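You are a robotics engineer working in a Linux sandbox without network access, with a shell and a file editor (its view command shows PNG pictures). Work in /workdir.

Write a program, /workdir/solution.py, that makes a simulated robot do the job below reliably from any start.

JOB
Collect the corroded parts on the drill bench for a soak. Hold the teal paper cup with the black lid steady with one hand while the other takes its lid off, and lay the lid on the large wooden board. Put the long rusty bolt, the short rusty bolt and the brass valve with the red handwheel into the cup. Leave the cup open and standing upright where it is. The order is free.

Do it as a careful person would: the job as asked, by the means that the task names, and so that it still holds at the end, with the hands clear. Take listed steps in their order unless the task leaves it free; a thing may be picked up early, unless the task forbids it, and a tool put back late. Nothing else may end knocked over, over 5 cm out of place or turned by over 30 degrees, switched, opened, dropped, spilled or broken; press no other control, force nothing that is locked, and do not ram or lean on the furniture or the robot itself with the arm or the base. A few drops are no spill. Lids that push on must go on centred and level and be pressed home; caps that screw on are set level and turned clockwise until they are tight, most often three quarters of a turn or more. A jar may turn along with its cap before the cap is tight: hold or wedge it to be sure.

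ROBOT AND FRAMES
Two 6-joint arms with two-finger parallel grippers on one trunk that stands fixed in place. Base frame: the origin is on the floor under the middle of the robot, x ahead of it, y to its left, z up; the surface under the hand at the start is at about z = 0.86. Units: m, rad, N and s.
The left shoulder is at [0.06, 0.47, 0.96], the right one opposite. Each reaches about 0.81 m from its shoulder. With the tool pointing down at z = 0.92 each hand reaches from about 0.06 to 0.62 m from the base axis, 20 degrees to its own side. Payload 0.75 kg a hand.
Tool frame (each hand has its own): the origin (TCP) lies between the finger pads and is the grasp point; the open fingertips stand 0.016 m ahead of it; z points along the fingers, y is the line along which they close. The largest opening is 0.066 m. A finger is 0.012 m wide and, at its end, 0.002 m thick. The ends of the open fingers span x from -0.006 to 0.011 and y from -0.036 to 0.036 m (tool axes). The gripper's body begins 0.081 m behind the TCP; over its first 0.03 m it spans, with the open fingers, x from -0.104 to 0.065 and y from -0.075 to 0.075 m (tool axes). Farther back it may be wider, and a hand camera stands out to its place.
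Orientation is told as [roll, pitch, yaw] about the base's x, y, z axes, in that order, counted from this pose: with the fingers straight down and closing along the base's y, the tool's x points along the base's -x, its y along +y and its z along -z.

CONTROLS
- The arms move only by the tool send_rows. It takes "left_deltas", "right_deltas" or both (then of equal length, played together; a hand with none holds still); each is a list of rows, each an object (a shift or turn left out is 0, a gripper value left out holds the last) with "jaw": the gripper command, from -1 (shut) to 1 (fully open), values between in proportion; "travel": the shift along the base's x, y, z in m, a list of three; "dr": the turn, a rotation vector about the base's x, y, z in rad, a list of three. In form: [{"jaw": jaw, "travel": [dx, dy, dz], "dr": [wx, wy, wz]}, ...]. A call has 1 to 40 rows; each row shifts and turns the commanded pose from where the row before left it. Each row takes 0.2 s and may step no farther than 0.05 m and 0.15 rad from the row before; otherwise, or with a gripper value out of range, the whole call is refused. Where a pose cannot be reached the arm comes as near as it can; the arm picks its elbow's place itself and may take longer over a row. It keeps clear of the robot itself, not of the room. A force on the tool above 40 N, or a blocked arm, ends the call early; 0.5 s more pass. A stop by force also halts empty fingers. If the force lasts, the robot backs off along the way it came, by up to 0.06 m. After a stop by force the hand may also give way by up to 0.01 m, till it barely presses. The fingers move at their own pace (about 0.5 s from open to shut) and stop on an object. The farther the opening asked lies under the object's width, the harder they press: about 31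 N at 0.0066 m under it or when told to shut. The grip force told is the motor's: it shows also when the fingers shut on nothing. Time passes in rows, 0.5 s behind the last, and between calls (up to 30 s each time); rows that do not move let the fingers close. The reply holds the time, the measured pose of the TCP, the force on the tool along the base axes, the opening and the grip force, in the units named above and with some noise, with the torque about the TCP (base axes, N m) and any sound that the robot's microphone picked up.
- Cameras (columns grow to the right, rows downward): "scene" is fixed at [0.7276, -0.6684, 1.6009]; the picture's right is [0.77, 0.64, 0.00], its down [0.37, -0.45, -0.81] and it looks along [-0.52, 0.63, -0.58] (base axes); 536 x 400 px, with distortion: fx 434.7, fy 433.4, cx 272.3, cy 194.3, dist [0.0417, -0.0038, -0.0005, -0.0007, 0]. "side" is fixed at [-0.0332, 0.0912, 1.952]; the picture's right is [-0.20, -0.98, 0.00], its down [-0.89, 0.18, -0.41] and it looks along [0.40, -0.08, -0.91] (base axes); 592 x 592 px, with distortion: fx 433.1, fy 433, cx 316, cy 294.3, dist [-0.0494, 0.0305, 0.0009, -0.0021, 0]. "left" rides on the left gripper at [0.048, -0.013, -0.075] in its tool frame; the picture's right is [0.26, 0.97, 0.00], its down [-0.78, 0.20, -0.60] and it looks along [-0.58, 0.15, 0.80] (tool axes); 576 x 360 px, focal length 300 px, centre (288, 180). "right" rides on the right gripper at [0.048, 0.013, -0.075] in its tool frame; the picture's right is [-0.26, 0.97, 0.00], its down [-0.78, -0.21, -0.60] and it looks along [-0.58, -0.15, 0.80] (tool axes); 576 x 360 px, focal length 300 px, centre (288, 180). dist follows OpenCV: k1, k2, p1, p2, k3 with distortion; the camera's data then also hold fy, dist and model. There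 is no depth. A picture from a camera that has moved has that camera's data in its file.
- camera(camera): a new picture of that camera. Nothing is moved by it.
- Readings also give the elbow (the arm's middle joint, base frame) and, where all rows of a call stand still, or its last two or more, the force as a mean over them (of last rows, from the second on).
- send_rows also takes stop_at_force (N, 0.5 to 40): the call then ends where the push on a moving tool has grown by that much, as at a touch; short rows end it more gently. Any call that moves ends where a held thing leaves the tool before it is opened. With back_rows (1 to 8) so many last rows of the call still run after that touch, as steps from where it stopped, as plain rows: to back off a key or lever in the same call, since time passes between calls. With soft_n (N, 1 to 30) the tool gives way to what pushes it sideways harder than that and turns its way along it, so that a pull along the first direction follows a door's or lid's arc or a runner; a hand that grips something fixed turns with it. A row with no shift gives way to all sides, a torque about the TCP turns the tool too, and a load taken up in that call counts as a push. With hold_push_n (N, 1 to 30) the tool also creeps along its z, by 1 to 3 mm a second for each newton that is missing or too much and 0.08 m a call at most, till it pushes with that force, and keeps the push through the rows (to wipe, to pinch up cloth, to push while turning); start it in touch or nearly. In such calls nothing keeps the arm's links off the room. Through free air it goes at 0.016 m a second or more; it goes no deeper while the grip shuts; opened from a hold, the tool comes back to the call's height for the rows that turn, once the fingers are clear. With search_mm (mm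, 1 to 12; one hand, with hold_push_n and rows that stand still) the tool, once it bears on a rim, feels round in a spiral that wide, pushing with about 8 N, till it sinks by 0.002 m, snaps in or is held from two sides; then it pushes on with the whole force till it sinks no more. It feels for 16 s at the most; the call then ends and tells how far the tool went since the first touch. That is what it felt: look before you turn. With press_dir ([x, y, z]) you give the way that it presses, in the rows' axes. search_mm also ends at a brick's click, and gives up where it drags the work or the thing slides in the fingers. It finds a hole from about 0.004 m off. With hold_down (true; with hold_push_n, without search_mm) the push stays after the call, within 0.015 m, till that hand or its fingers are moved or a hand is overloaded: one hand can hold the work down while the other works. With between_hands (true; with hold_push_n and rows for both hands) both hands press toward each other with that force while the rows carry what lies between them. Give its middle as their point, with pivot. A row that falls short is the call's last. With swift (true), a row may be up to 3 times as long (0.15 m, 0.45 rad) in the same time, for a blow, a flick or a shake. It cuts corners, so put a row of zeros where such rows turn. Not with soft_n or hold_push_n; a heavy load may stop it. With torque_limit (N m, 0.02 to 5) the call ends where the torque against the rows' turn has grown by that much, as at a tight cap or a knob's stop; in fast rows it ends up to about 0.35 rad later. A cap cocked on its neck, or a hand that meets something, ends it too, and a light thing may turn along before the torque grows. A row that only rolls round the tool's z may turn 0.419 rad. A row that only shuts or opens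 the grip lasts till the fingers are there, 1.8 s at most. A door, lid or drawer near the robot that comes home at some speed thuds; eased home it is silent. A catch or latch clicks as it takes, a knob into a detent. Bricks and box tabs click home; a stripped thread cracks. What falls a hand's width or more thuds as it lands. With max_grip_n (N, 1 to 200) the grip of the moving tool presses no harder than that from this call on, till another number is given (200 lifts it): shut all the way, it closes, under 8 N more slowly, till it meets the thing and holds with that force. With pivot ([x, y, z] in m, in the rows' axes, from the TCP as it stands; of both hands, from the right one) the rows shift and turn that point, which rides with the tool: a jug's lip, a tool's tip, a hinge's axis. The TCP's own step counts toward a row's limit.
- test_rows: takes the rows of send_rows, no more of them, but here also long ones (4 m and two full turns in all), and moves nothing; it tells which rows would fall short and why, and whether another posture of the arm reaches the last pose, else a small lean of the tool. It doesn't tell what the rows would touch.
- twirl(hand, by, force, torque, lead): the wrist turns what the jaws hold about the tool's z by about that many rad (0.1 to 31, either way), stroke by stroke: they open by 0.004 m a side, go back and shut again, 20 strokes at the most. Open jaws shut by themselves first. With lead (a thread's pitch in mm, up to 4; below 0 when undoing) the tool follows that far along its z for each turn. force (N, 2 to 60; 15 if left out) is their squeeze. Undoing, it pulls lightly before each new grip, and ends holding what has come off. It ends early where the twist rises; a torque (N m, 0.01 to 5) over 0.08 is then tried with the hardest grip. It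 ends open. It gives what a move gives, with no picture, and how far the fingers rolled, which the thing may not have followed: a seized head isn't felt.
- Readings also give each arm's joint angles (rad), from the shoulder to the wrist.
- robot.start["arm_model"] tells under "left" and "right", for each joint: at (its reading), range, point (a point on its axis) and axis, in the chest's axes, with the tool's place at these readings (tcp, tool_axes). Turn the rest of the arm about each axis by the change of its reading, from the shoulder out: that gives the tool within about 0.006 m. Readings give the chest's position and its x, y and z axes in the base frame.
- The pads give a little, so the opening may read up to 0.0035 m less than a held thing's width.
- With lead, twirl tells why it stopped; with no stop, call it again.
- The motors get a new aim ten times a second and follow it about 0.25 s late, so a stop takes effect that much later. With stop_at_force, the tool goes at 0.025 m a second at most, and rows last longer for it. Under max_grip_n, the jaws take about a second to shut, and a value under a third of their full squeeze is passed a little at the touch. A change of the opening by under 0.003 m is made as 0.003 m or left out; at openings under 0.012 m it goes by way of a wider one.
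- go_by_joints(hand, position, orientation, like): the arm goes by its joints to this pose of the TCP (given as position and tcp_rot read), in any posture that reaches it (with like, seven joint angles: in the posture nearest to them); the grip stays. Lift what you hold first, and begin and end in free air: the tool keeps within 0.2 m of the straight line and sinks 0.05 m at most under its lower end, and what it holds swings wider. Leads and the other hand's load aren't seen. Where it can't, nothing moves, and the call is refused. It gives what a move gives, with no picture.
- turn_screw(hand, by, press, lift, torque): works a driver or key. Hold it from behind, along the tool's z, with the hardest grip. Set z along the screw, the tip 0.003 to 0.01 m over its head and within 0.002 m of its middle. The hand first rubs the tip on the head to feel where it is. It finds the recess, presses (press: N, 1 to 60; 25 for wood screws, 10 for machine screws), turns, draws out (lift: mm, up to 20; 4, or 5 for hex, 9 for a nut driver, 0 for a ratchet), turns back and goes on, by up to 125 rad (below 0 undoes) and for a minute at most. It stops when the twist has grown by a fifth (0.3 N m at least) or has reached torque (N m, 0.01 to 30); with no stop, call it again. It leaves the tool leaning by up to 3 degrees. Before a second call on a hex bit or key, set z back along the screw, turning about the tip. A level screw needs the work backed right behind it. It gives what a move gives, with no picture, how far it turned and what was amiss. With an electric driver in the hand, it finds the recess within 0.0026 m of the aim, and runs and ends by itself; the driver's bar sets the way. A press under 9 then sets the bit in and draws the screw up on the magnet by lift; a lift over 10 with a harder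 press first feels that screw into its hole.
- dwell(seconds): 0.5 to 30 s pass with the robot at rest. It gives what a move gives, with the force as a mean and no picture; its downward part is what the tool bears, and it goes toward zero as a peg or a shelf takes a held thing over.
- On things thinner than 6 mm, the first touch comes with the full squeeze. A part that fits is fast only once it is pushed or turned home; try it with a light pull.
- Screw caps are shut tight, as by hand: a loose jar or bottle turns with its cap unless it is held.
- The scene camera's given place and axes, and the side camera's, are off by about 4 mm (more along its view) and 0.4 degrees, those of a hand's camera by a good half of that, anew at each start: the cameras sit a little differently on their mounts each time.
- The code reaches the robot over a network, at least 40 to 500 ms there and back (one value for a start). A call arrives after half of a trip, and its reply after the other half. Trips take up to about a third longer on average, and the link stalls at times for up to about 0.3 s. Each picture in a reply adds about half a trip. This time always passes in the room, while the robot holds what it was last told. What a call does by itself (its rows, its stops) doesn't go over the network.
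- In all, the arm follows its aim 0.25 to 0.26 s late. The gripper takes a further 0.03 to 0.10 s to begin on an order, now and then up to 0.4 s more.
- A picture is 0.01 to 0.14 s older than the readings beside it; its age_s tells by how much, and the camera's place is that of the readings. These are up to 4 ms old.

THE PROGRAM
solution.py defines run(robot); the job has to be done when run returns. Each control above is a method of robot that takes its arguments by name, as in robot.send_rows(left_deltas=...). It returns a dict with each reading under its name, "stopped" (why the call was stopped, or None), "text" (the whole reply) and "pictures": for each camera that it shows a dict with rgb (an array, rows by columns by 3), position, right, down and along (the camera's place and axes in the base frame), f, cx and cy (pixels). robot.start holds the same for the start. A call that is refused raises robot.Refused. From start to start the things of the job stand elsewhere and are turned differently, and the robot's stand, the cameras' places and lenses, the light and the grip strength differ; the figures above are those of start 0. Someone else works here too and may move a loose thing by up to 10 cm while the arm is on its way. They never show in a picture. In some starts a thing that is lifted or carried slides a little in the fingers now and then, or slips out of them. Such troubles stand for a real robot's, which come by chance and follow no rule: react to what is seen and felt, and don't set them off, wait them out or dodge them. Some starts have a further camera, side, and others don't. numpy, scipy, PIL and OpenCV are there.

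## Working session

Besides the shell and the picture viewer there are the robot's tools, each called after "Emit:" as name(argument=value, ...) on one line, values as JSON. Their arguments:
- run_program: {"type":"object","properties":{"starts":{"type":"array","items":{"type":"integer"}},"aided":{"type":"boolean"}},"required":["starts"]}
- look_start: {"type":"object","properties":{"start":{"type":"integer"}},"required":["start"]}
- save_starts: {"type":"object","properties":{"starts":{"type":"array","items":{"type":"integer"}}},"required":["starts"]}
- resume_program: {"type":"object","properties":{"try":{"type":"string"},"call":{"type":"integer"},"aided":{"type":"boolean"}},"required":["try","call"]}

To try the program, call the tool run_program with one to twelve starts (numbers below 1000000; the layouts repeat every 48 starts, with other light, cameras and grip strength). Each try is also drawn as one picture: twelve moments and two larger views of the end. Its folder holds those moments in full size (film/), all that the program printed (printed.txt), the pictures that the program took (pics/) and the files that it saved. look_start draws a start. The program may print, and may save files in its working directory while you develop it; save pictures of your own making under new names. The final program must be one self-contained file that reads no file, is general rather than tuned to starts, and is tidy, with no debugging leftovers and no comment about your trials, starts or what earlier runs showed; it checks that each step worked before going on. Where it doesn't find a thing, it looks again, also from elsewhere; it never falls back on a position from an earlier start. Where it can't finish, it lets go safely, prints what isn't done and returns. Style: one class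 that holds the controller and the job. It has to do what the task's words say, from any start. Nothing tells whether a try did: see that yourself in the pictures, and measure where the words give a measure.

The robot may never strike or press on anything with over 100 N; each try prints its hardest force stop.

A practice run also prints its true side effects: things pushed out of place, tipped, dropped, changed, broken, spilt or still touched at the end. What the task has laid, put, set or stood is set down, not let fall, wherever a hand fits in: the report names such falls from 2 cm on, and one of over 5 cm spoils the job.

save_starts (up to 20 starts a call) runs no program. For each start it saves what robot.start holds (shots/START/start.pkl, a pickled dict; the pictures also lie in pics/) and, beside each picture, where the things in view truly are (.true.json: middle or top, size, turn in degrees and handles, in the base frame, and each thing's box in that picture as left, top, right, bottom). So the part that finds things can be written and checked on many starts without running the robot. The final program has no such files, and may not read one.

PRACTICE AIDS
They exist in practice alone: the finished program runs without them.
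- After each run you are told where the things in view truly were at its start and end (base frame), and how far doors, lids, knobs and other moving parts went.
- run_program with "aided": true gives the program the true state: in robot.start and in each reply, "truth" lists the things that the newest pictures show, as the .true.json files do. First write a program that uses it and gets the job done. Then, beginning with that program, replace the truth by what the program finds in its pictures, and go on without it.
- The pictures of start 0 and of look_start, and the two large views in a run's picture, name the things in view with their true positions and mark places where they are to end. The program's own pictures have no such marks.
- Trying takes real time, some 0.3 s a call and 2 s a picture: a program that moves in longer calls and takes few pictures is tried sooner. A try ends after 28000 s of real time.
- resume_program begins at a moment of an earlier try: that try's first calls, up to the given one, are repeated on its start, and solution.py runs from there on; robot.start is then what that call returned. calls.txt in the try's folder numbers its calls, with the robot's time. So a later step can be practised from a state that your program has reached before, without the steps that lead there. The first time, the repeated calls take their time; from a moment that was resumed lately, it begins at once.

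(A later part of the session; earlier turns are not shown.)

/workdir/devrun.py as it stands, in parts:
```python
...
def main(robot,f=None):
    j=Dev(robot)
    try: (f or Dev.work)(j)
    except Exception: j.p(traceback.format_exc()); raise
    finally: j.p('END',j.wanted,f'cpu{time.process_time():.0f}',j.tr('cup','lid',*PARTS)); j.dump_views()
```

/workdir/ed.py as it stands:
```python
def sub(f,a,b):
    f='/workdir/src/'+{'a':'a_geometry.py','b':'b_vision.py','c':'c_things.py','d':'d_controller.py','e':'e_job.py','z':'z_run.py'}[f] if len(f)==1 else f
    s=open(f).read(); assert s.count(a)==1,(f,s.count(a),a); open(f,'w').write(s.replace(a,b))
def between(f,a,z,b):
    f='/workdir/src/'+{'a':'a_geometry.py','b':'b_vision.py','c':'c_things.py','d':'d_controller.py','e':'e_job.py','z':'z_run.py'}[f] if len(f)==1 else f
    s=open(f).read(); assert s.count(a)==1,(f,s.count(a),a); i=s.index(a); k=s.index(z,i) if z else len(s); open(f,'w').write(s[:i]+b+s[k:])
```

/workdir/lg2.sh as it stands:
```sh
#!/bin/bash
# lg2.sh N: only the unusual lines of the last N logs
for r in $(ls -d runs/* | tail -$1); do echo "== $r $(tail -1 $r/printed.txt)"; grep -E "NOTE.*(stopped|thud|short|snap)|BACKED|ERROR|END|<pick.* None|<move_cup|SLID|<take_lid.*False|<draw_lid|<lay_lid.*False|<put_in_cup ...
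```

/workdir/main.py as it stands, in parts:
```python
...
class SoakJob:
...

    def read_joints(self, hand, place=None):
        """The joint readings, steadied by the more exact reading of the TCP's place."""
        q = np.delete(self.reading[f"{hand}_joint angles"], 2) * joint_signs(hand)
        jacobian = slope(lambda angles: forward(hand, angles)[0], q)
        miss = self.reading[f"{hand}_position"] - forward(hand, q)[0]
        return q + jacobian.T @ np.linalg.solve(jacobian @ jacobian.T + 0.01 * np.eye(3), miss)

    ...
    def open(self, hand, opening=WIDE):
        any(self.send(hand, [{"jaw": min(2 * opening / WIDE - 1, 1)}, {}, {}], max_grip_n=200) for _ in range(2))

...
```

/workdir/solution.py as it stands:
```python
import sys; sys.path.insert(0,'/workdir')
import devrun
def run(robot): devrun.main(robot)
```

Emit:
run_program(starts=[173,233,176,177,178,179,180,181,182,183,184,185], aided=true)

```text
start 173: the program ran to its end; ended at 614 s after 356 calls; force stops 0; side effects: none; picture: runs/076_start173/film.png
truly, at the start (base frame, m): paper coffee cup middle [0.498, 0.135, 0.941], turned 93.0 degrees; long rusty bolt middle [0.3, 0.006, 0.868], turned 19.0 degrees; short rusty bolt middle [0.411, -0.095, 0.868], turned 167.0 degrees; tarnished brass valve middle [0.393, -0.197, 0.888], turned 6.0 degrees; cup lid middle [0.498, 0.135, 1.032], turned 93.0 degrees; pine block middle [0.5, -0.311, 0.875], turned 0.0 degrees; drill vise jaw middle [0.48, 0.505, 1.069], slid to -0.0 (shut 0.0, open 0.028)
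truly, at the end (base frame, m): paper coffee cup middle [0.507, 0.128, 0.941], turned 97.0 degrees; long rusty bolt middle [0.523, 0.122, 0.92], turned 25.0 degrees; short rusty bolt middle [0.49, 0.132, 0.905], turned 66.0 degrees; tarnished brass valve middle [0.509, 0.131, 0.91], turned -122.0 degrees; drill press table middle [0.54, 0.505, 1.041], slid to 0.06 (shut 0.0, open 0.08)
truly, parts that move: drill vise jaw slides from 0 (shut) to 28 (open) mm: -0 at the start, -0 to -0 on the way, -0 at the end; drill press table slides from 0 (shut) to 80 (open) mm: 60 at the start, 60 to 60 on the way, 60 at the end; table crank turns from -2160 (shut) to 720 (open) degrees: -0 at the start, -0 to -0 on the way, -0 at the end; drill press chuck turns from 0 (shut) to 360 (open) degrees: 0 at the start, 0 to 0 on the way, 0 at the end; drill vise screw turns from 0 (shut) to 2520 (open) degrees: -0 at the start, -0 to -0 on the way, -0 at the end
The job is done.

start 233: the program ran to its end; ended at 473 s after 315 calls; force stops 0; side effects: none; picture: runs/076_start233/film.png
truly, at the start (base frame, m): paper coffee cup middle [0.381, 0.168, 0.941], turned 83.0 degrees; long rusty bolt middle [0.502, -0.093, 0.868], turned 82.0 degrees; short rusty bolt middle [0.32, -0.13, 0.868], turned 44.0 degrees; tarnished brass valve middle [0.402, -0.335, 0.888], turned -97.0 degrees; drill vise screw middle [0.403, 0.305, 1.07], turned to -0.0 degrees (shut 0.0, open 2520.0); drill vise jaw middle [0.48, 0.305, 1.069], slid to -0.0 (shut 0.0, open 0.028); drill press chuck middle [0.535, 0.305, 1.212], turned to 0.0 degrees (shut 0.0, open 360.0); drill press switch middle [0.47, 0.305, 1.331], turned to -0.0 degrees (shut 0.0, open 50.0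); drill press table middle [0.54, 0.305, 1.041], slid to 0.06 (shut 0.0, open 0.08); cup lid middle [0.381, 0.168, 1.032], turned 83.0 degrees; pine block middle [0.5, -0.372, 0.875], turned 0.0 degrees; drill press feed lever middle [0.57, 0.219, 1.33], turned to -0.0 degrees (shut 0.0, open 160.0); table crank middle [0.67, 0.233, 1.068], turned to -0.0 degrees (shut -2160.0, open 720.0)
truly, at the end (base frame, m): paper coffee cup middle [0.384, 0.171, 0.941], turned 82.0 degrees; long rusty bolt middle [0.395, 0.2, 0.977], turned -111.0 degrees; short rusty bolt middle [0.373, 0.147, 0.981], turned -103.0 degrees; tarnished brass valve middle [0.384, 0.172, 0.967], turned 159.0 degrees; drill vise screw middle [0.403, 0.305, 1.07], turned to -0.0 degrees (shut 0.0, open 2520.0); drill press switch middle [0.47, 0.305, 1.331], turned to -0.0 degrees (shut 0.0, open 50.0); drill vise jaw middle [0.48, 0.305, 1.069], slid to -0.0 (shut 0.0, open 0.028); drill press chuck middle [0.535, 0.305, 1.212], turned to 0.0 degrees (shut 0.0, open 360.0); drill press table middle [0.54, 0.305, 1.041], slid to 0.06 (shut 0.0, open 0.08); pine block middle [0.5, -0.372, 0.875], turned 0.0 degrees
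truly, parts that move: drill vise screw turns from 0 (shut) to 2520 (open) degrees: -0 at the start, -0 to -0 on the way, -0 at the end; drill vise jaw slides from 0 (shut) to 28 (open) mm: -0 at the start, -0 to -0 on the way, -0 at the end; drill press chuck turns from 0 (shut) to 360 (open) degrees: 0 at the start, 0 to 0 on the way, 0 at the end; drill press switch turns from 0 (shut) to 50 (open) degrees: -0 at the start, -0 to -0 on the way, -0 at the end; drill press table slides from 0 (shut) to 80 (open) mm: 60 at the start, 60 to 60 on the way, 60 at the end; drill press feed lever turns from 0 (shut) to 160 (open) degrees: -0 at the start, -0 to -0 on the way, -0 at the end; table crank turns from -2160 (shut) to 720 (open) degrees: -0 at the start, -0 to -0 on the way, -0 at the end; belt cover turns from 0 (shut) to 100 (open) degrees: -0 at the start, -0 to -0 on the way, -0 at the end
The job is done.

start 176: the program ran to its end; ended at 490 s after 337 calls; force stops 0; side effects: none; picture: runs/076_start176/film.png
truly, at the start (base frame, m): paper coffee cup middle [0.431, 0.272, 0.941], turned -120.0 degrees; long rusty bolt middle [0.302, 0.163, 0.868], turned -167.0 degrees; short rusty bolt middle [0.3, 0.075, 0.868], turned -175.0 degrees; tarnished brass valve middle [0.35, -0.172, 0.888], turned 68.0 degrees; cup lid middle [0.431, 0.272, 1.032], turned -120.0 degrees; drill vise screw middle [0.403, 0.505, 1.07], turned to -0.0 degrees (shut 0.0, open 2520.0); drill vise jaw middle [0.48, 0.505, 1.069], slid to -0.0 (shut 0.0, open 0.028); drill press chuck middle [0.535, 0.505, 1.212], turned to 0.0 degrees (shut 0.0, open 360.0); drill press feed lever middle [0.57, 0.419, 1.33], turned to -0.0 degrees (shut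 0.0, open 160.0); drill press quill middle [0.535, 0.505, 1.303], slid to -0.0 (shut 0.0, open 0.07); drill press table middle [0.54, 0.505, 1.041], slid to 0.06 (shut 0.0, open 0.08); table crank middle [0.67, 0.433, 1.068], turned to -0.0 degrees (shut -2160.0, open 720.0); pine block middle [0.5, -0.185, 0.875], turned 0.0 degrees
truly, at the end (base frame, m): paper coffee cup middle [0.436, 0.268, 0.941], turned -121.0 degrees; long rusty bolt middle [0.453, 0.268, 0.92], turned 104.0 degrees; short rusty bolt middle [0.422, 0.258, 0.905], turned 106.0 degrees; tarnished brass valve middle [0.436, 0.272, 0.91], turned 97.0 degrees; drill vise screw middle [0.403, 0.505, 1.07], turned to -0.0 degrees (shut 0.0, open 2520.0); drill vise jaw middle [0.48, 0.505, 1.069], slid to -0.0 (shut 0.0, open 0.028); drill press chuck middle [0.535, 0.505, 1.212], turned to 0.0 degrees (shut 0.0, open 360.0); drill press quill middle [0.535, 0.505, 1.303], slid to -0.0 (shut 0.0, open 0.07); drill press table middle [0.54, 0.505, 1.041], slid to 0.06 (shut 0.0, open 0.08); drill press feed lever middle [0.57, 0.419, 1.33], turned to -0.0 degrees (shut 0.0, open 160.0)
truly, parts that move: drill vise screw turns from 0 (shut) to 2520 (open) degrees: -0 at the start, -0 to -0 on the way, -0 at the end; drill vise jaw slides from 0 (shut) to 28 (open) mm: -0 at the start, -0 to -0 on the way, -0 at the end; drill press chuck turns from 0 (shut) to 360 (open) degrees: 0 at the start, 0 to 0 on the way, 0 at the end; drill press feed lever turns from 0 (shut) to 160 (open) degrees: -0 at the start, -0 to -0 on the way, -0 at the end; drill press quill slides from 0 (shut) to 70 (open) mm: -0 at the start, -0 to -0 on the way, -0 at the end; drill press table slides from 0 (shut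) to 80 (open) mm: 60 at the start, 60 to 60 on the way, 60 at the end; table crank turns from -2160 (shut) to 720 (open) degrees: -0 at the start, -0 to -0 on the way, -0 at the end; spring clamp handle turns from -28 (shut) to 14 (open) degrees: -0.2 at the start, -0.2 to -0.2 on the way, -0.2 at the end
The job is done.

start 177: the program ran to its end; ended at 412 s after 273 calls; force stops 0; side effects: none; picture: runs/076_start177/film.png
truly, at the start (base frame, m): paper coffee cup middle [0.466, 0.124, 0.941], turned 17.0 degrees; long rusty bolt middle [0.401, 0.016, 0.868], turned 10.0 degrees; short rusty bolt middle [0.317, -0.207, 0.868], turned -106.0 degrees; tarnished brass valve middle [0.407, -0.168, 0.888], turned 141.0 degrees; drill vise screw middle [0.453, 0.355, 1.07], turned to -0.0 degrees (shut 0.0, open 2520.0); drill vise jaw middle [0.53, 0.355, 1.069], slid to -0.0 (shut 0.0, open 0.028); drill press switch middle [0.52, 0.355, 1.331], turned to -0.0 degrees (shut 0.0, open 50.0); drill press chuck middle [0.585, 0.355, 1.212], turned to 0.0 degrees (shut 0.0, open 360.0); drill press table middle [0.59, 0.355, 1.041], slid to 0.06 (shut 0.0, open 0.08); drill press quill middle [0.585, 0.355, 1.303], slid to -0.0 (shut 0.0, open 0.07); cup lid middle [0.466, 0.124, 1.032], turned 17.0 degrees; pine block middle [0.55, -0.326, 0.875], turned 0.0 degrees; drill press feed lever middle [0.62, 0.269, 1.33], turned to -0.0 degrees (shut 0.0, open 160.0)
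truly, at the end (base frame, m): paper coffee cup middle [0.47, 0.123, 0.941], turned 17.0 degrees; long rusty bolt middle [0.487, 0.119, 0.92], turned -135.0 degrees; short rusty bolt middle [0.452, 0.125, 0.905], turned 27.0 degrees; tarnished brass valve middle [0.472, 0.126, 0.91], turned -125.0 degrees; drill vise screw middle [0.453, 0.355, 1.07], turned to -0.0 degrees (shut 0.0, open 2520.0); drill press switch middle [0.52, 0.355, 1.331], turned to -0.0 degrees (shut 0.0, open 50.0); drill vise jaw middle [0.53, 0.355, 1.069], slid to -0.0 (shut 0.0, open 0.028); drill press chuck middle [0.585, 0.355, 1.212], turned to 0.0 degrees (shut 0.0, open 360.0); drill press quill middle [0.585, 0.355, 1.303], slid to -0.0 (shut 0.0, open 0.07); drill press table middle [0.59, 0.355, 1.041], slid to 0.06 (shut 0.0, open 0.08)
truly, parts that move: drill vise screw turns from 0 (shut) to 2520 (open) degrees: -0 at the start, -0 to -0 on the way, -0 at the end; drill vise jaw slides from 0 (shut) to 28 (open) mm: -0 at the start, -0 to -0 on the way, -0 at the end; drill press switch turns from 0 (shut) to 50 (open) degrees: -0 at the start, -0 to -0 on the way, -0 at the end; drill press chuck turns from 0 (shut) to 360 (open) degrees: 0 at the start, 0 to 0 on the way, 0 at the end; drill press table slides from 0 (shut) to 80 (open) mm: 60 at the start, 60 to 60 on the way, 60 at the end; drill press quill slides from 0 (shut) to 70 (open) mm: -0 at the start, -0 to -0 on the way, -0 at the end; drill press feed lever turns from 0 (shut) to 160 (open) degrees: -0 at the start, -0 to -0 on the way, -0 at the end; table crank turns from -2160 (shut) to 720 (open) degrees: -0 at the start, -0 to -0 on the way, -0 at the end
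The job is done.

start 178: the program ran to its end; ended at 378 s after 264 calls; force stops 0; side effects: none; picture: runs/076_start178/film.png
truly, at the start (base frame, m): paper coffee cup middle [0.353, 0.181, 0.941], turned 110.0 degrees; long rusty bolt middle [0.387, -0.06, 0.868], turned 29.0 degrees; short rusty bolt middle [0.306, -0.181, 0.868], turned 152.0 degrees; tarnished brass valve middle [0.347, -0.27, 0.888], turned -59.0 degrees; drill vise screw middle [0.403, 0.505, 1.07], turned to -0.0 degrees (shut 0.0, open 2520.0); drill vise jaw middle [0.48, 0.505, 1.069], slid to -0.0 (shut 0.0, open 0.028); drill press chuck middle [0.535, 0.505, 1.212], turned to 0.0 degrees (shut 0.0, open 360.0); drill press table middle [0.54, 0.505, 1.041], slid to 0.06 (shut 0.0, open 0.08); cup lid middle [0.353, 0.181, 1.032], turned 110.0 degrees; drill press feed lever middle [0.57, 0.419, 1.33], turned to -0.0 degrees (shut 0.0, open 160.0); pine block middle [0.5, -0.409, 0.875], turned 0.0 degrees; table crank middle [0.67, 0.433, 1.068], turned to -0.0 degrees (shut -2160.0, open 720.0)
truly, at the end (base frame, m): paper coffee cup middle [0.359, 0.177, 0.941], turned 108.0 degrees; long rusty bolt middle [0.37, 0.164, 0.92], turned 80.0 degrees; short rusty bolt middle [0.341, 0.175, 0.905], turned 74.0 degrees; tarnished brass valve middle [0.36, 0.18, 0.91], turned -110.0 degrees; drill vise screw middle [0.403, 0.505, 1.07], turned to -0.0 degrees (shut 0.0, open 2520.0); drill vise jaw middle [0.48, 0.505, 1.069], slid to -0.0 (shut 0.0, open 0.028); drill press table middle [0.54, 0.505, 1.041], slid to 0.06 (shut 0.0, open 0.08); drill press feed lever middle [0.57, 0.419, 1.33], turned to -0.0 degrees (shut 0.0, open 160.0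); pine block middle [0.5, -0.409, 0.875], turned 0.0 degrees
truly, parts that move: drill vise screw turns from 0 (shut) to 2520 (open) degrees: -0 at the start, -0 to -0 on the way, -0 at the end; drill vise jaw slides from 0 (shut) to 28 (open) mm: -0 at the start, -0 to -0 on the way, -0 at the end; drill press chuck turns from 0 (shut) to 360 (open) degrees: 0 at the start, 0 to 0 on the way, 0 at the end; drill press table slides from 0 (shut) to 80 (open) mm: 60 at the start, 60 to 60 on the way, 60 at the end; drill press feed lever turns from 0 (shut) to 160 (open) degrees: -0 at the start, -0 to -0 on the way, -0 at the end; table crank turns from -2160 (shut) to 720 (open) degrees: -0 at the start, -0 to -0 on the way, -0 at the end; spring clamp handle turns from -28 (shut) to 14 (open) degrees: -0.2 at the start, -0.2 to -0.2 on the way, -0.2 at the end; spring clamp handle turns from -28 (shut) to 14 (open) degrees: -0.2 at the start, -0.2 to -0.2 on the way, -0.2 at the end
The job is done.

start 179: the program ran to its end; ended at 589 s after 377 calls; force stops 0; side effects: none; picture: runs/076_start179/film.png
truly, at the start (base frame, m): paper coffee cup middle [0.389, 0.121, 0.941], turned 108.0 degrees; long rusty bolt middle [0.505, -0.006, 0.868], turned -33.0 degrees; short rusty bolt middle [0.402, -0.003, 0.868], turned 0.0 degrees; tarnished brass valve middle [0.388, -0.206, 0.888], turned 34.0 degrees; drill vise screw middle [0.453, 0.355, 1.07], turned to -0.0 degrees (shut 0.0, open 2520.0); drill vise jaw middle [0.53, 0.355, 1.069], slid to -0.0 (shut 0.0, open 0.028); drill press switch middle [0.52, 0.355, 1.331], turned to -0.0 degrees (shut 0.0, open 50.0); drill press chuck middle [0.585, 0.355, 1.212], turned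 to 0.0 degrees (shut 0.0, open 360.0); drill press table middle [0.59, 0.355, 1.041], slid to 0.06 (shut 0.0, open 0.08); drill press quill middle [0.585, 0.355, 1.303], slid to -0.0 (shut 0.0, open 0.07); cup lid middle [0.389, 0.121, 1.032], turned 108.0 degrees; pine block middle [0.55, -0.373, 0.875], turned 0.0 degrees; drill press feed lever middle [0.62, 0.269, 1.33], turned to -0.0 degrees (shut 0.0, open 160.0)
truly, at the end (base frame, m): paper coffee cup middle [0.392, 0.116, 0.941], turned 105.0 degrees; long rusty bolt middle [0.384, 0.103, 0.92], turned 16.0 degrees; short rusty bolt middle [0.388, 0.134, 0.905], turned -145.0 degrees; tarnished brass valve middle [0.395, 0.116, 0.911], turned -10.0 degrees; drill vise screw middle [0.453, 0.355, 1.07], turned to -0.0 degrees (shut 0.0, open 2520.0); drill press switch middle [0.52, 0.355, 1.331], turned to -0.0 degrees (shut 0.0, open 50.0); drill vise jaw middle [0.53, 0.355, 1.069], slid to -0.0 (shut 0.0, open 0.028); drill press chuck middle [0.585, 0.355, 1.212], turned to 0.0 degrees (shut 0.0, open 360.0); drill press quill middle [0.585, 0.355, 1.303], slid to -0.0 (shut 0.0, open 0.07); drill press table middle [0.59, 0.355, 1.041], slid to 0.06 (shut 0.0, open 0.08)
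truly, parts that move: drill vise screw turns from 0 (shut) to 2520 (open) degrees: -0 at the start, -0 to -0 on the way, -0 at the end; drill vise jaw slides from 0 (shut) to 28 (open) mm: -0 at the start, -0 to -0 on the way, -0 at the end; drill press switch turns from 0 (shut) to 50 (open) degrees: -0 at the start, -0 to -0 on the way, -0 at the end; drill press chuck turns from 0 (shut) to 360 (open) degrees: 0 at the start, 0 to 0 on the way, 0 at the end; drill press table slides from 0 (shut) to 80 (open) mm: 60 at the start, 60 to 60 on the way, 60 at the end; drill press quill slides from 0 (shut) to 70 (open) mm: -0 at the start, -0 to -0 on the way, -0 at the end; drill press feed lever turns from 0 (shut) to 160 (open) degrees: -0 at the start, -0 to -0 on the way, -0 at the end; table crank turns from -2160 (shut) to 720 (open) degrees: -0 at the start, -0 to -0 on the way, -0 at the end
The job is done.

start 180: the program ran to its end; ended at 476 s after 313 calls; force stops 0; side effects: none; picture: runs/076_start180/film.png
truly, at the start (base frame, m): paper coffee cup middle [0.438, 0.166, 0.941], turned 171.0 degrees; long rusty bolt middle [0.432, 0.028, 0.868], turned -62.0 degrees; short rusty bolt middle [0.398, -0.085, 0.868], turned -62.0 degrees; tarnished brass valve middle [0.458, -0.222, 0.888], turned 34.0 degrees; drill vise screw middle [0.503, 0.505, 1.07], turned to -0.0 degrees (shut 0.0, open 2520.0); drill vise jaw middle [0.58, 0.505, 1.069], slid to -0.0 (shut 0.0, open 0.028); drill press chuck middle [0.635, 0.505, 1.212], turned to 0.0 degrees (shut 0.0, open 360.0); cup lid middle [0.438, 0.166, 1.032], turned 171.0 degrees; drill press table middle [0.64, 0.505, 1.041], slid to 0.06 (shut 0.0, open 0.08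); drill press quill middle [0.635, 0.505, 1.303], slid to -0.0 (shut 0.0, open 0.07); drill press feed lever middle [0.67, 0.419, 1.33], turned to -0.0 degrees (shut 0.0, open 160.0)
truly, at the end (base frame, m): paper coffee cup middle [0.441, 0.164, 0.941], turned 172.0 degrees; long rusty bolt middle [0.458, 0.157, 0.92], turned 31.0 degrees; short rusty bolt middle [0.424, 0.166, 0.905], turned 68.0 degrees; tarnished brass valve middle [0.442, 0.167, 0.91], turned -124.0 degrees; drill vise screw middle [0.503, 0.505, 1.07], turned to -0.0 degrees (shut 0.0, open 2520.0); drill vise jaw middle [0.58, 0.505, 1.069], slid to -0.0 (shut 0.0, open 0.028); drill press chuck middle [0.635, 0.505, 1.212], turned to 0.0 degrees (shut 0.0, open 360.0); drill press quill middle [0.635, 0.505, 1.303], slid to -0.0 (shut 0.0, open 0.07)
truly, parts that move: drill vise screw turns from 0 (shut) to 2520 (open) degrees: -0 at the start, -0 to -0 on the way, -0 at the end; drill vise jaw slides from 0 (shut) to 28 (open) mm: -0 at the start, -0 to -0 on the way, -0 at the end; drill press chuck turns from 0 (shut) to 360 (open) degrees: 0 at the start, 0 to 0 on the way, 0 at the end; drill press table slides from 0 (shut) to 80 (open) mm: 60 at the start, 60 to 60 on the way, 60 at the end; drill press quill slides from 0 (shut) to 70 (open) mm: -0 at the start, -0 to -0 on the way, -0 at the end; drill press feed lever turns from 0 (shut) to 160 (open) degrees: -0 at the start, -0 to -0 on the way, -0 at the end; table crank turns from -2160 (shut) to 720 (open) degrees: -0 at the start, -0 to -0 on the way, -0 at the end; belt cover turns from 0 (shut) to 100 (open) degrees: -0 at the start, -0 to -0 on the way, -0 at the end
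The job is done.

start 181: the program ran to its end; ended at 613 s after 431 calls; force stops 0; side effects: none; picture: runs/076_start181/film.png
truly, at the start (base frame, m): paper coffee cup middle [0.433, 0.378, 0.941], turned -97.0 degrees; long rusty bolt middle [0.32, 0.274, 0.868], turned 96.0 degrees; short rusty bolt middle [0.464, 0.155, 0.868], turned 19.0 degrees; tarnished brass valve middle [0.41, 0.034, 0.888], turned 48.0 degrees; cup lid middle [0.433, 0.378, 1.032], turned -97.0 degrees; drill vise screw middle [0.403, 0.555, 1.07], turned to -0.0 degrees (shut 0.0, open 2520.0); drill press switch middle [0.47, 0.555, 1.331], turned to -0.0 degrees (shut 0.0, open 50.0); drill vise jaw middle [0.48, 0.555, 1.069], slid to -0.0 (shut 0.0, open 0.028); drill press chuck middle [0.535, 0.555, 1.212], turned to 0.0 degrees (shut 0.0, open 360.0); drill press quill middle [0.535, 0.555, 1.303], slid to -0.0 (shut 0.0, open 0.07); drill press feed lever middle [0.57, 0.469, 1.33], turned to -0.0 degrees (shut 0.0, open 160.0); drill press table middle [0.54, 0.555, 1.041], slid to 0.06 (shut 0.0, open 0.08); table crank middle [0.67, 0.483, 1.068], turned to -0.0 degrees (shut -2160.0, open 720.0)
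truly, at the end (base frame, m): paper coffee cup middle [0.436, 0.375, 0.941], turned -100.0 degrees; long rusty bolt middle [0.453, 0.38, 0.92], turned 120.0 degrees; short rusty bolt middle [0.423, 0.363, 0.905], turned 136.0 degrees; tarnished brass valve middle [0.434, 0.378, 0.911], turned -61.0 degrees; drill vise screw middle [0.403, 0.555, 1.07], turned to -0.0 degrees (shut 0.0, open 2520.0); drill press switch middle [0.47, 0.555, 1.331], turned to -0.0 degrees (shut 0.0, open 50.0); drill vise jaw middle [0.48, 0.555, 1.069], slid to -0.0 (shut 0.0, open 0.028); drill press chuck middle [0.535, 0.555, 1.212], turned to 0.0 degrees (shut 0.0, open 360.0); drill press quill middle [0.535, 0.555, 1.303], slid to -0.0 (shut 0.0, open 0.07); drill press table middle [0.54, 0.555, 1.041], slid to 0.06 (shut 0.0, open 0.08); drill press feed lever middle [0.57, 0.469, 1.33], turned to -0.0 degrees (shut 0.0, open 160.0)
truly, parts that move: drill vise screw turns from 0 (shut) to 2520 (open) degrees: -0 at the start, -0 to -0 on the way, -0 at the end; drill press switch turns from 0 (shut) to 50 (open) degrees: -0 at the start, -0 to -0 on the way, -0 at the end; drill vise jaw slides from 0 (shut) to 28 (open) mm: -0 at the start, -0 to -0 on the way, -0 at the end; drill press chuck turns from 0 (shut) to 360 (open) degrees: 0 at the start, 0 to 0 on the way, 0 at the end; drill press quill slides from 0 (shut) to 70 (open) mm: -0 at the start, -0 to -0 on the way, -0 at the end; drill press feed lever turns from 0 (shut) to 160 (open) degrees: -0 at the start, -0 to -0 on the way, -0 at the end; drill press table slides from 0 (shut) to 80 (open) mm: 60 at the start, 60 to 60 on the way, 60 at the end; table crank turns from -2160 (shut) to 720 (open) degrees: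 -0 at the start, -0 to -0 on the way, -0 at the end
The job is done.

start 182: the program ran to its end; ended at 377 s after 259 calls; force stops 0; side effects: none; picture: runs/076_start182/film.png
truly, at the start (base frame, m): paper coffee cup middle [0.296, 0.085, 0.941], turned -160.0 degrees; long rusty bolt middle [0.289, -0.073, 0.868], turned 154.0 degrees; short rusty bolt middle [0.405, -0.149, 0.868], turned -123.0 degrees; tarnished brass valve middle [0.564, -0.204, 0.888], turned 31.0 degrees; drill vise screw middle [0.403, 0.505, 1.07], turned to -0.0 degrees (shut 0.0, open 2520.0); drill vise jaw middle [0.48, 0.505, 1.069], slid to -0.0 (shut 0.0, open 0.028); drill press chuck middle [0.535, 0.505, 1.212], turned to 0.0 degrees (shut 0.0, open 360.0); drill press table middle [0.54, 0.505, 1.041], slid to 0.06 (shut 0.0, open 0.08); drill press quill middle [0.535, 0.505, 1.303], slid to -0.0 (shut 0.0, open 0.07); drill press feed lever middle [0.57, 0.419, 1.33], turned to -0.0 degrees (shut 0.0, open 160.0); table crank middle [0.67, 0.433, 1.068], turned to -0.0 degrees (shut -2160.0, open 720.0); pine block middle [0.545, -0.35, 0.875], turned 0.0 degrees; cup lid middle [0.296, 0.085, 1.032], turned -160.0 degrees
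truly, at the end (base frame, m): paper coffee cup middle [0.3, 0.082, 0.941], turned -160.0 degrees; long rusty bolt middle [0.316, 0.075, 0.92], turned 105.0 degrees; short rusty bolt middle [0.283, 0.077, 0.905], turned 98.0 degrees; tarnished brass valve middle [0.3, 0.085, 0.91], turned -95.0 degrees; drill vise screw middle [0.403, 0.505, 1.07], turned to -0.0 degrees (shut 0.0, open 2520.0); drill vise jaw middle [0.48, 0.505, 1.069], slid to -0.0 (shut 0.0, open 0.028); drill press chuck middle [0.535, 0.505, 1.212], turned to 0.0 degrees (shut 0.0, open 360.0); drill press quill middle [0.535, 0.505, 1.303], slid to -0.0 (shut 0.0, open 0.07); drill press table middle [0.54, 0.505, 1.041], slid to 0.06 (shut 0.0, open 0.08); drill press feed lever middle [0.57, 0.419, 1.33], turned to -0.0 degrees (shut 0.0, open 160.0)
truly, parts that move: drill vise screw turns from 0 (shut) to 2520 (open) degrees: -0 at the start, -0 to -0 on the way, -0 at the end; drill vise jaw slides from 0 (shut) to 28 (open) mm: -0 at the start, -0 to -0 on the way, -0 at the end; drill press chuck turns from 0 (shut) to 360 (open) degrees: 0 at the start, 0 to 0 on the way, 0 at the end; drill press table slides from 0 (shut) to 80 (open) mm: 60 at the start, 60 to 60 on the way, 60 at the end; drill press quill slides from 0 (shut) to 70 (open) mm: -0 at the start, -0 to -0 on the way, -0 at the end; drill press feed lever turns from 0 (shut) to 160 (open) degrees: -0 at the start, -0 to -0 on the way, -0 at the end; table crank turns from -2160 (shut) to 720 (open) degrees: -0 at the start, -0 to -0 on the way, -0 at the end; spring clamp handle turns from -28 (shut) to 14 (open) degrees: -0.2 at the start, -0.2 to -0.2 on the way, -0.2 at the end
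The job is done.

start 183: the program ran to its end; ended at 447 s after 304 calls; force stops 0; side effects: none; picture: runs/076_start183/film.png
truly, at the start (base frame, m): paper coffee cup middle [0.438, 0.352, 0.941], turned -137.0 degrees; long rusty bolt middle [0.46, 0.087, 0.868], turned 32.0 degrees; short rusty bolt middle [0.347, 0.004, 0.868], turned -102.0 degrees; tarnished brass valve middle [0.417, -0.181, 0.888], turned 85.0 degrees; cup lid middle [0.438, 0.352, 1.032], turned -137.0 degrees; drill vise screw middle [0.453, 0.505, 1.07], turned to -0.0 degrees (shut 0.0, open 2520.0); drill press switch middle [0.52, 0.505, 1.331], turned to -0.0 degrees (shut 0.0, open 50.0); drill vise jaw middle [0.53, 0.505, 1.069], slid to -0.0 (shut 0.0, open 0.028); drill press chuck middle [0.585, 0.505, 1.212], turned to 0.0 degrees (shut 0.0, open 360.0); drill press quill middle [0.585, 0.505, 1.303], slid to -0.0 (shut 0.0, open 0.07); drill press feed lever middle [0.62, 0.419, 1.33], turned to -0.0 degrees (shut 0.0, open 160.0); drill press table middle [0.59, 0.505, 1.041], slid to 0.06 (shut 0.0, open 0.08)
truly, at the end (base frame, m): paper coffee cup middle [0.445, 0.347, 0.941], turned -133.0 degrees; long rusty bolt middle [0.459, 0.337, 0.919], turned 64.0 degrees; short rusty bolt middle [0.429, 0.341, 0.905], turned 139.0 degrees; tarnished brass valve middle [0.445, 0.351, 0.91], turned -94.0 degrees; drill vise screw middle [0.453, 0.505, 1.07], turned to -0.0 degrees (shut 0.0, open 2520.0); drill press switch middle [0.52, 0.505, 1.331], turned to -0.0 degrees (shut 0.0, open 50.0); drill vise jaw middle [0.53, 0.505, 1.069], slid to -0.0 (shut 0.0, open 0.028); drill press chuck middle [0.585, 0.505, 1.212], turned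 to 0.0 degrees (shut 0.0, open 360.0); drill press quill middle [0.585, 0.505, 1.303], slid to -0.0 (shut 0.0, open 0.07); drill press table middle [0.59, 0.505, 1.041], slid to 0.06 (shut 0.0, open 0.08); drill press feed lever middle [0.62, 0.419, 1.33], turned to -0.0 degrees (shut 0.0, open 160.0)
truly, parts that move: drill vise screw turns from 0 (shut) to 2520 (open) degrees: -0 at the start, -0 to -0 on the way, -0 at the end; drill press switch turns from 0 (shut) to 50 (open) degrees: -0 at the start, -0 to -0 on the way, -0 at the end; drill vise jaw slides from 0 (shut) to 28 (open) mm: -0 at the start, -0 to -0 on the way, -0 at the end; drill press chuck turns from 0 (shut) to 360 (open) degrees: 0 at the start, 0 to 0 on the way, 0 at the end; drill press quill slides from 0 (shut) to 70 (open) mm: -0 at the start, -0 to -0 on the way, -0 at the end; drill press feed lever turns from 0 (shut) to 160 (open) degrees: -0 at the start, -0 to -0 on the way, -0 at the end; drill press table slides from 0 (shut) to 80 (open) mm: 60 at the start, 60 to 60 on the way, 60 at the end; table crank turns from -2160 (shut) to 720 (open) degrees: -0 at the start, -0 to -0 on the way, -0 at the end
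The job is done.

start 184: the program ran to its end; ended at 427 s after 309 calls; force stops 0; side effects: none; picture: runs/076_start184/film.png
truly, at the start (base frame, m): paper coffee cup middle [0.419, 0.065, 0.941], turned -58.0 degrees; long rusty bolt middle [0.397, -0.105, 0.868], turned -142.0 degrees; short rusty bolt middle [0.5, -0.224, 0.868], turned -161.0 degrees; tarnished brass valve middle [0.353, -0.293, 0.888], turned -142.0 degrees; drill vise screw middle [0.453, 0.505, 1.07], turned to -0.0 degrees (shut 0.0, open 2520.0); drill vise jaw middle [0.53, 0.505, 1.069], slid to -0.0 (shut 0.0, open 0.028); drill press switch middle [0.52, 0.505, 1.331], turned to -0.0 degrees (shut 0.0, open 50.0); drill press chuck middle [0.585, 0.505, 1.212], turned to 0.0 degrees (shut 0.0, open 360.0); drill press table middle [0.59, 0.505, 1.041], slid to 0.06 (shut 0.0, open 0.08); drill press quill middle [0.585, 0.505, 1.303], slid to -0.0 (shut 0.0, open 0.07); cup lid middle [0.419, 0.065, 1.032], turned -58.0 degrees; drill press feed lever middle [0.62, 0.419, 1.33], turned to -0.0 degrees (shut 0.0, open 160.0); table crank middle [0.72, 0.433, 1.068], turned to -0.0 degrees (shut -2160.0, open 720.0)
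truly, at the end (base frame, m): paper coffee cup middle [0.423, 0.063, 0.941], turned -59.0 degrees; long rusty bolt middle [0.437, 0.055, 0.92], turned 44.0 degrees; short rusty bolt middle [0.408, 0.063, 0.905], turned 33.0 degrees; tarnished brass valve middle [0.423, 0.066, 0.91], turned 83.0 degrees; drill vise screw middle [0.453, 0.505, 1.07], turned to -0.0 degrees (shut 0.0, open 2520.0); drill press switch middle [0.52, 0.505, 1.331], turned to -0.0 degrees (shut 0.0, open 50.0); drill vise jaw middle [0.53, 0.505, 1.069], slid to -0.0 (shut 0.0, open 0.028); drill press chuck middle [0.585, 0.505, 1.212], turned to 0.0 degrees (shut 0.0, open 360.0); drill press quill middle [0.585, 0.505, 1.303], slid to -0.0 (shut 0.0, open 0.07); drill press table middle [0.59, 0.505, 1.041], slid to 0.06 (shut 0.0, open 0.08); drill press feed lever middle [0.62, 0.419, 1.33], turned to -0.0 degrees (shut 0.0, open 160.0)
truly, parts that move: drill vise screw turns from 0 (shut) to 2520 (open) degrees: -0 at the start, -0 to -0 on the way, -0 at the end; drill vise jaw slides from 0 (shut) to 28 (open) mm: -0 at the start, -0 to -0 on the way, -0 at the end; drill press switch turns from 0 (shut) to 50 (open) degrees: -0 at the start, -0 to -0 on the way, -0 at the end; drill press chuck turns from 0 (shut) to 360 (open) degrees: 0 at the start, 0 to 0 on the way, 0 at the end; drill press table slides from 0 (shut) to 80 (open) mm: 60 at the start, 60 to 60 on the way, 60 at the end; drill press quill slides from 0 (shut) to 70 (open) mm: -0 at the start, -0 to -0 on the way, -0 at the end; drill press feed lever turns from 0 (shut) to 160 (open) degrees: -0 at the start, -0 to -0 on the way, -0 at the end; table crank turns from -2160 (shut) to 720 (open) degrees: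 -0 at the start, -0 to -0 on the way, -0 at the end
The job is done.

start 185: the program ran to its end; ended at 456 s after 279 calls; force stops 0; side effects: none; picture: runs/076_start185/film.png
truly, at the start (base frame, m): paper coffee cup middle [0.381, 0.168, 0.941], turned 83.0 degrees; long rusty bolt middle [0.502, -0.093, 0.868], turned 82.0 degrees; short rusty bolt middle [0.32, -0.13, 0.868], turned 44.0 degrees; tarnished brass valve middle [0.402, -0.335, 0.888], turned -97.0 degrees; drill vise screw middle [0.403, 0.305, 1.07], turned to -0.0 degrees (shut 0.0, open 2520.0); drill vise jaw middle [0.48, 0.305, 1.069], slid to -0.0 (shut 0.0, open 0.028); drill press chuck middle [0.535, 0.305, 1.212], turned to 0.0 degrees (shut 0.0, open 360.0); drill press switch middle [0.47, 0.305, 1.331], turned to -0.0 degrees (shut 0.0, open 50.0); drill press table middle [0.54, 0.305, 1.041], slid to 0.06 (shut 0.0, open 0.08); drill press quill middle [0.535, 0.305, 1.303], slid to -0.0 (shut 0.0, open 0.07); cup lid middle [0.381, 0.168, 1.032], turned 83.0 degrees; pine block middle [0.5, -0.372, 0.875], turned 0.0 degrees; drill press feed lever middle [0.57, 0.219, 1.33], turned to -0.0 degrees (shut 0.0, open 160.0); table crank middle [0.67, 0.233, 1.068], turned to -0.0 degrees (shut -2160.0, open 720.0)
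truly, at the end (base frame, m): paper coffee cup middle [0.385, 0.165, 0.941], turned 81.0 degrees; long rusty bolt middle [0.406, 0.157, 0.92], turned -141.0 degrees; short rusty bolt middle [0.368, 0.173, 0.906], turned 102.0 degrees; tarnished brass valve middle [0.387, 0.167, 0.91], turned -112.0 degrees; drill vise screw middle [0.403, 0.305, 1.07], turned to -0.0 degrees (shut 0.0, open 2520.0); drill press switch middle [0.47, 0.305, 1.331], turned to -0.0 degrees (shut 0.0, open 50.0); drill vise jaw middle [0.48, 0.305, 1.069], slid to -0.0 (shut 0.0, open 0.028); drill press chuck middle [0.535, 0.305, 1.212], turned to 0.0 degrees (shut 0.0, open 360.0); drill press quill middle [0.535, 0.305, 1.303], slid to -0.0 (shut 0.0, open 0.07); drill press table middle [0.54, 0.305, 1.041], slid to 0.06 (shut 0.0, open 0.08); pine block middle [0.5, -0.372, 0.875], turned 0.0 degrees
truly, parts that move: drill vise screw turns from 0 (shut) to 2520 (open) degrees: -0 at the start, -0 to -0 on the way, -0 at the end; drill vise jaw slides from 0 (shut) to 28 (open) mm: -0 at the start, -0 to -0 on the way, -0 at the end; drill press chuck turns from 0 (shut) to 360 (open) degrees: 0 at the start, 0 to 0 on the way, 0 at the end; drill press switch turns from 0 (shut) to 50 (open) degrees: -0 at the start, -0 to -0 on the way, -0 at the end; drill press table slides from 0 (shut) to 80 (open) mm: 60 at the start, 60 to 60 on the way, 60 at the end; drill press quill slides from 0 (shut) to 70 (open) mm: -0 at the start, -0 to -0 on the way, -0 at the end; drill press feed lever turns from 0 (shut) to 160 (open) degrees: -0 at the start, -0 to -0 on the way, -0 at the end; table crank turns from -2160 (shut) to 720 (open) degrees: -0 at the start, -0 to -0 on the way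, -0 at the end
The job is done.
```

```bash
cd /workdir; W=130 ./lg2.sh 12 | grep -vE "NOTE send_rows \['heard: thud'\]|BACKED|<hand_for.*left" | cut -c1-130 | grep -v END | head -50; grep -h END runs/076*/log.txt | grep -oE "lid\[[^ ]*" | tr '\n' ' '; echo; grep -E "EASED|<pick|SLID|hover|letgo|opened|NOTE.*stopped|INCUP" runs/076_start233/log.txt | sed -E 's/  +/ /g' | cut -c1-150 | awk '/EASED/{f=1} f' | head -9
```

```text
== runs/076_start173 The job is done.
 96 163 <move_cup(..) True lid[480,101,1032]y94t1
120 203 NOTE send_rows ['heard: snap']
121 205 <take_lid(0) False lid[482,102,1032]y94t3
277 482 NOTE send_rows stopped in row 5 (right hand): the held thing left []
278 485 <pick(right,short bolt) None short bolt[405,-94,868]y167t4
344 594 <move_cup([array([0.4992, 0.1321])]) True lid[556,-52,898]y77t0
== runs/076_start176 The job is done.
 89 139 <move_cup(..) True lid[463,116,1032]y-138t0
168 249 NOTE send_rows stopped in row 5 (right hand): the held thing left []
169 252 <pick(right,valve) None valve[353,-171,888]y65t0
202 294 SLID valve 12 dip 24.0 q [52. 48. 20.] F 30.0
327 477 <move_cup([array([0.4299, 0.2713])]) True lid[555,-50,898]y-155t0
== runs/076_start177 The job is done.
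199 300 SLID long bolt 10 dip 17.0 q [57. 56. 22.] F 10.0
240 362 SLID short bolt 12 dip 7.0 q [58. 69. 31.] F 10.0
== runs/076_start178 The job is done.
== runs/076_start179 The job is done.
100 144 <take_lid(0) False lid[417,144,1030]y120t0
122 186 <draw_lid([373,105,1022],0.8656199288644465) None lid[401,131,1030]y120t0
141 218 <draw_lid([373,105,1022],0.8656199288644465) None lid[403,131,1030]y118t0
160 250 <draw_lid([373,105,1022],0.8656199288644465) None lid[376,102,1030]y119t0
221 345 NOTE go_by_joints stopped (right hand): the held thing left the tool [] [383,-155,997] [40. 9. 93. 11. 64. 21.] [13.7, 12.
226 352 <put_in_cup(,0.2) False valve[385,-67,877]y151t84
263 404 SLID valve 16 dip 21.0 q [64. 74. 34.] F 14.0
== runs/076_start180 The job is done.
 91 133 <move_cup(..) True lid[415,138,1032]y170t0
175 256 SLID valve 14 dip 27.0 q [56. 52. 19.] F 10.0
301 458 <move_cup([array([0.4445, 0.1642])]) True lid[656,-51,898]y143t0
== runs/076_start181 The job is done.
 97 155 <move_cup(..) True lid[342,142,1032]y-132t0
182 271 NOTE send_rows stopped in row 5 (right hand): the held thing left []
183 274 <pick(right,valve) None valve[408,33,888]y47t0
316 454 NOTE send_rows stopped in row 5 (left hand): the held thing left []
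317 456 <pick(left,short bolt) None short bolt[465,155,868]y23t4
419 597 <move_cup([array([0.4374, 0.3726])]) True lid[550,3,898]y-138t0
== runs/076_start182 The job is done.
== runs/076_start183 The job is done.
 92 131 <move_cup(..) True lid[361,160,1033]y-132t1
212 310 SLID long bolt 12 dip 47.0 q [ 44. -17. 43.] F 7.0
293 433 <move_cup([array([0.4394, 0.3551])]) True lid[569,-53,898]y173t0
== runs/076_start184 The job is done.
190 268 NOTE send_rows stopped in row 9 (right hand): the held thing left []
190 268 <pick(right,long bolt) None long bolt[382,-139,868]y-154t3
211 294 NOTE send_rows stopped in row 8 (right hand): the held thing left []
211 294 <pick(right,long bolt) None long bolt[360,-156,868]y-148t3
== runs/076_start185 The job is done.
140 222 <pick(right,valve) None valve[368,-411,888]y-98t0
168 266 SLID valve 9 dip 21.0 q [55. 51. 20.] F 15.0
== runs/076_start233 The job is done.
lid[556,-52,898]y77t0 lid[555,-50,898]y-155t0 lid[597,-201,898]y-41t0 lid[537,-48,898]y49t0 lid[634,-202,898]y76t0 lid[656,-51,898]y143t0 lid[550,3,898]y-138t0 lid[561,-50,898]y143t0 lid[569,-53,898]y173t0 lid[596,-56,898]y-45t0 lid[558,-242,898]y11t0 lid[558,-263,898]y4t0 
144 208 EASED r [412,-262,969] F [-5. -4. -2.] op 0.0274 27.8 cup[382,171,941]y81t0 valve[408,-268,916]y80t101
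147 214 NOTE send_rows stopped in row 8 (right hand): the held thing left ['heard: thud']
218 316 INCUP 218 0 v[-1,-3,1021]y152t121
232 341 <pick(right,long bolt) {end=0.00 roll=0.00 tilt=0.25 lean=0.00} from 218 cup[384,171,941]y81t0 long bolt[486,-136,958]y82t2
241 354 hover long bolt 4 dip 17.0 q [47. 43. 22.] F 8.0
245 362 letgo r [384,186,1043] F [ 4. 8. 10.] op 0.011 27.7 cup[383,170,941]y81t0 long bolt[390,197,1032]y76t95
246 364 opened r [390,183,1041] F [-3. -3. 10.] op 0.0337 0.1 cup[383,170,941]y81t0 long bolt[395,200,977]y-111t85
257 380 INCUP 257 0 v[-3,-5,1012]y152t121 l[12,29,977]y-111t85
277 417 <pick(right,short bolt) {end=3.14 roll=3.14 tilt=0.25 lean=0.00} from 257 cup[383,171,941]y82t0 short bolt[356,-126,953]y44t3
```

```bash
cd /workdir && python - <<'E'
from ed import *
sub('d','def read_joints(self, hand, place=None):','def read_joints(self, hand):')
E
python -c "import devrun"; python - <<'E'
import ast,re,collections
src=open('/workdir/main.py').read(); T=ast.parse(src)
words=collections.Counter(re.findall(r'[A-Za-z_]\w*',src))
for n in ast.walk(T):
    if isinstance(n,ast.FunctionDef):
        if words[n.name]<2 and n.name not in('run','__init__'): print('unused function',n.name)
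        loads={x.id for x in ast.walk(n) if isinstance(x,ast.Name) and isinstance(x.ctx,ast.Load)}
        stores={x.id for x in ast.walk(n) if isinstance(x,ast.Name) and isinstance(x.ctx,ast.Store)}|{a.arg for a in n.args.args}
        u=stores-loads-{'_','self'}
        if u: print(n.name,'unused',u)
for n in T.body:
    if isinstance(n,ast.Assign):
        for x in ast.walk(n.targets[0]):
            if isinstance(x,ast.Name) and words[x.id]<2: print('unused const',x.id)
    if isinstance(n,(ast.Import,ast.ImportFrom)):
        for a in n.names:
            if words[(a.asname or a.name)]<2: print('unused import',a.name)
attrs=collections.Counter(re.findall(r'self\.(\w+)',src))
print([a for a,c in attrs.items() if c<2 and f'def {a}' not in src])
print([l for l in src.split('\n') if re.search(r'\b(open\(.*[rw]b|pickle|truth|start \d|trial|debug)',l)], len(src.split('\n')), max(map(len,src.split('\n'))), re.findall(r'\n{4,}',src))
E
cp main.py final_v2.py; cp main.py solution.py; python -c "import ast;ast.parse(open('solution.py').read())"; tail -8 solution.py
```

```text
[]
[] 1902 120 []
                 **{f"putting the {name} into the cup": name not in self.wanted for name in PARTS},
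                 "leaving the cup upright in its place": self.attempt(self.leave_cup), "freeing the hands": hands_free}
        undone = [step for step, done in steps.items() if not done]
        print("Not done, or not seen to be: " + "; ".join(undone) if undone else "The job is done.")


def run(robot):
    SoakJob(robot).work()
```

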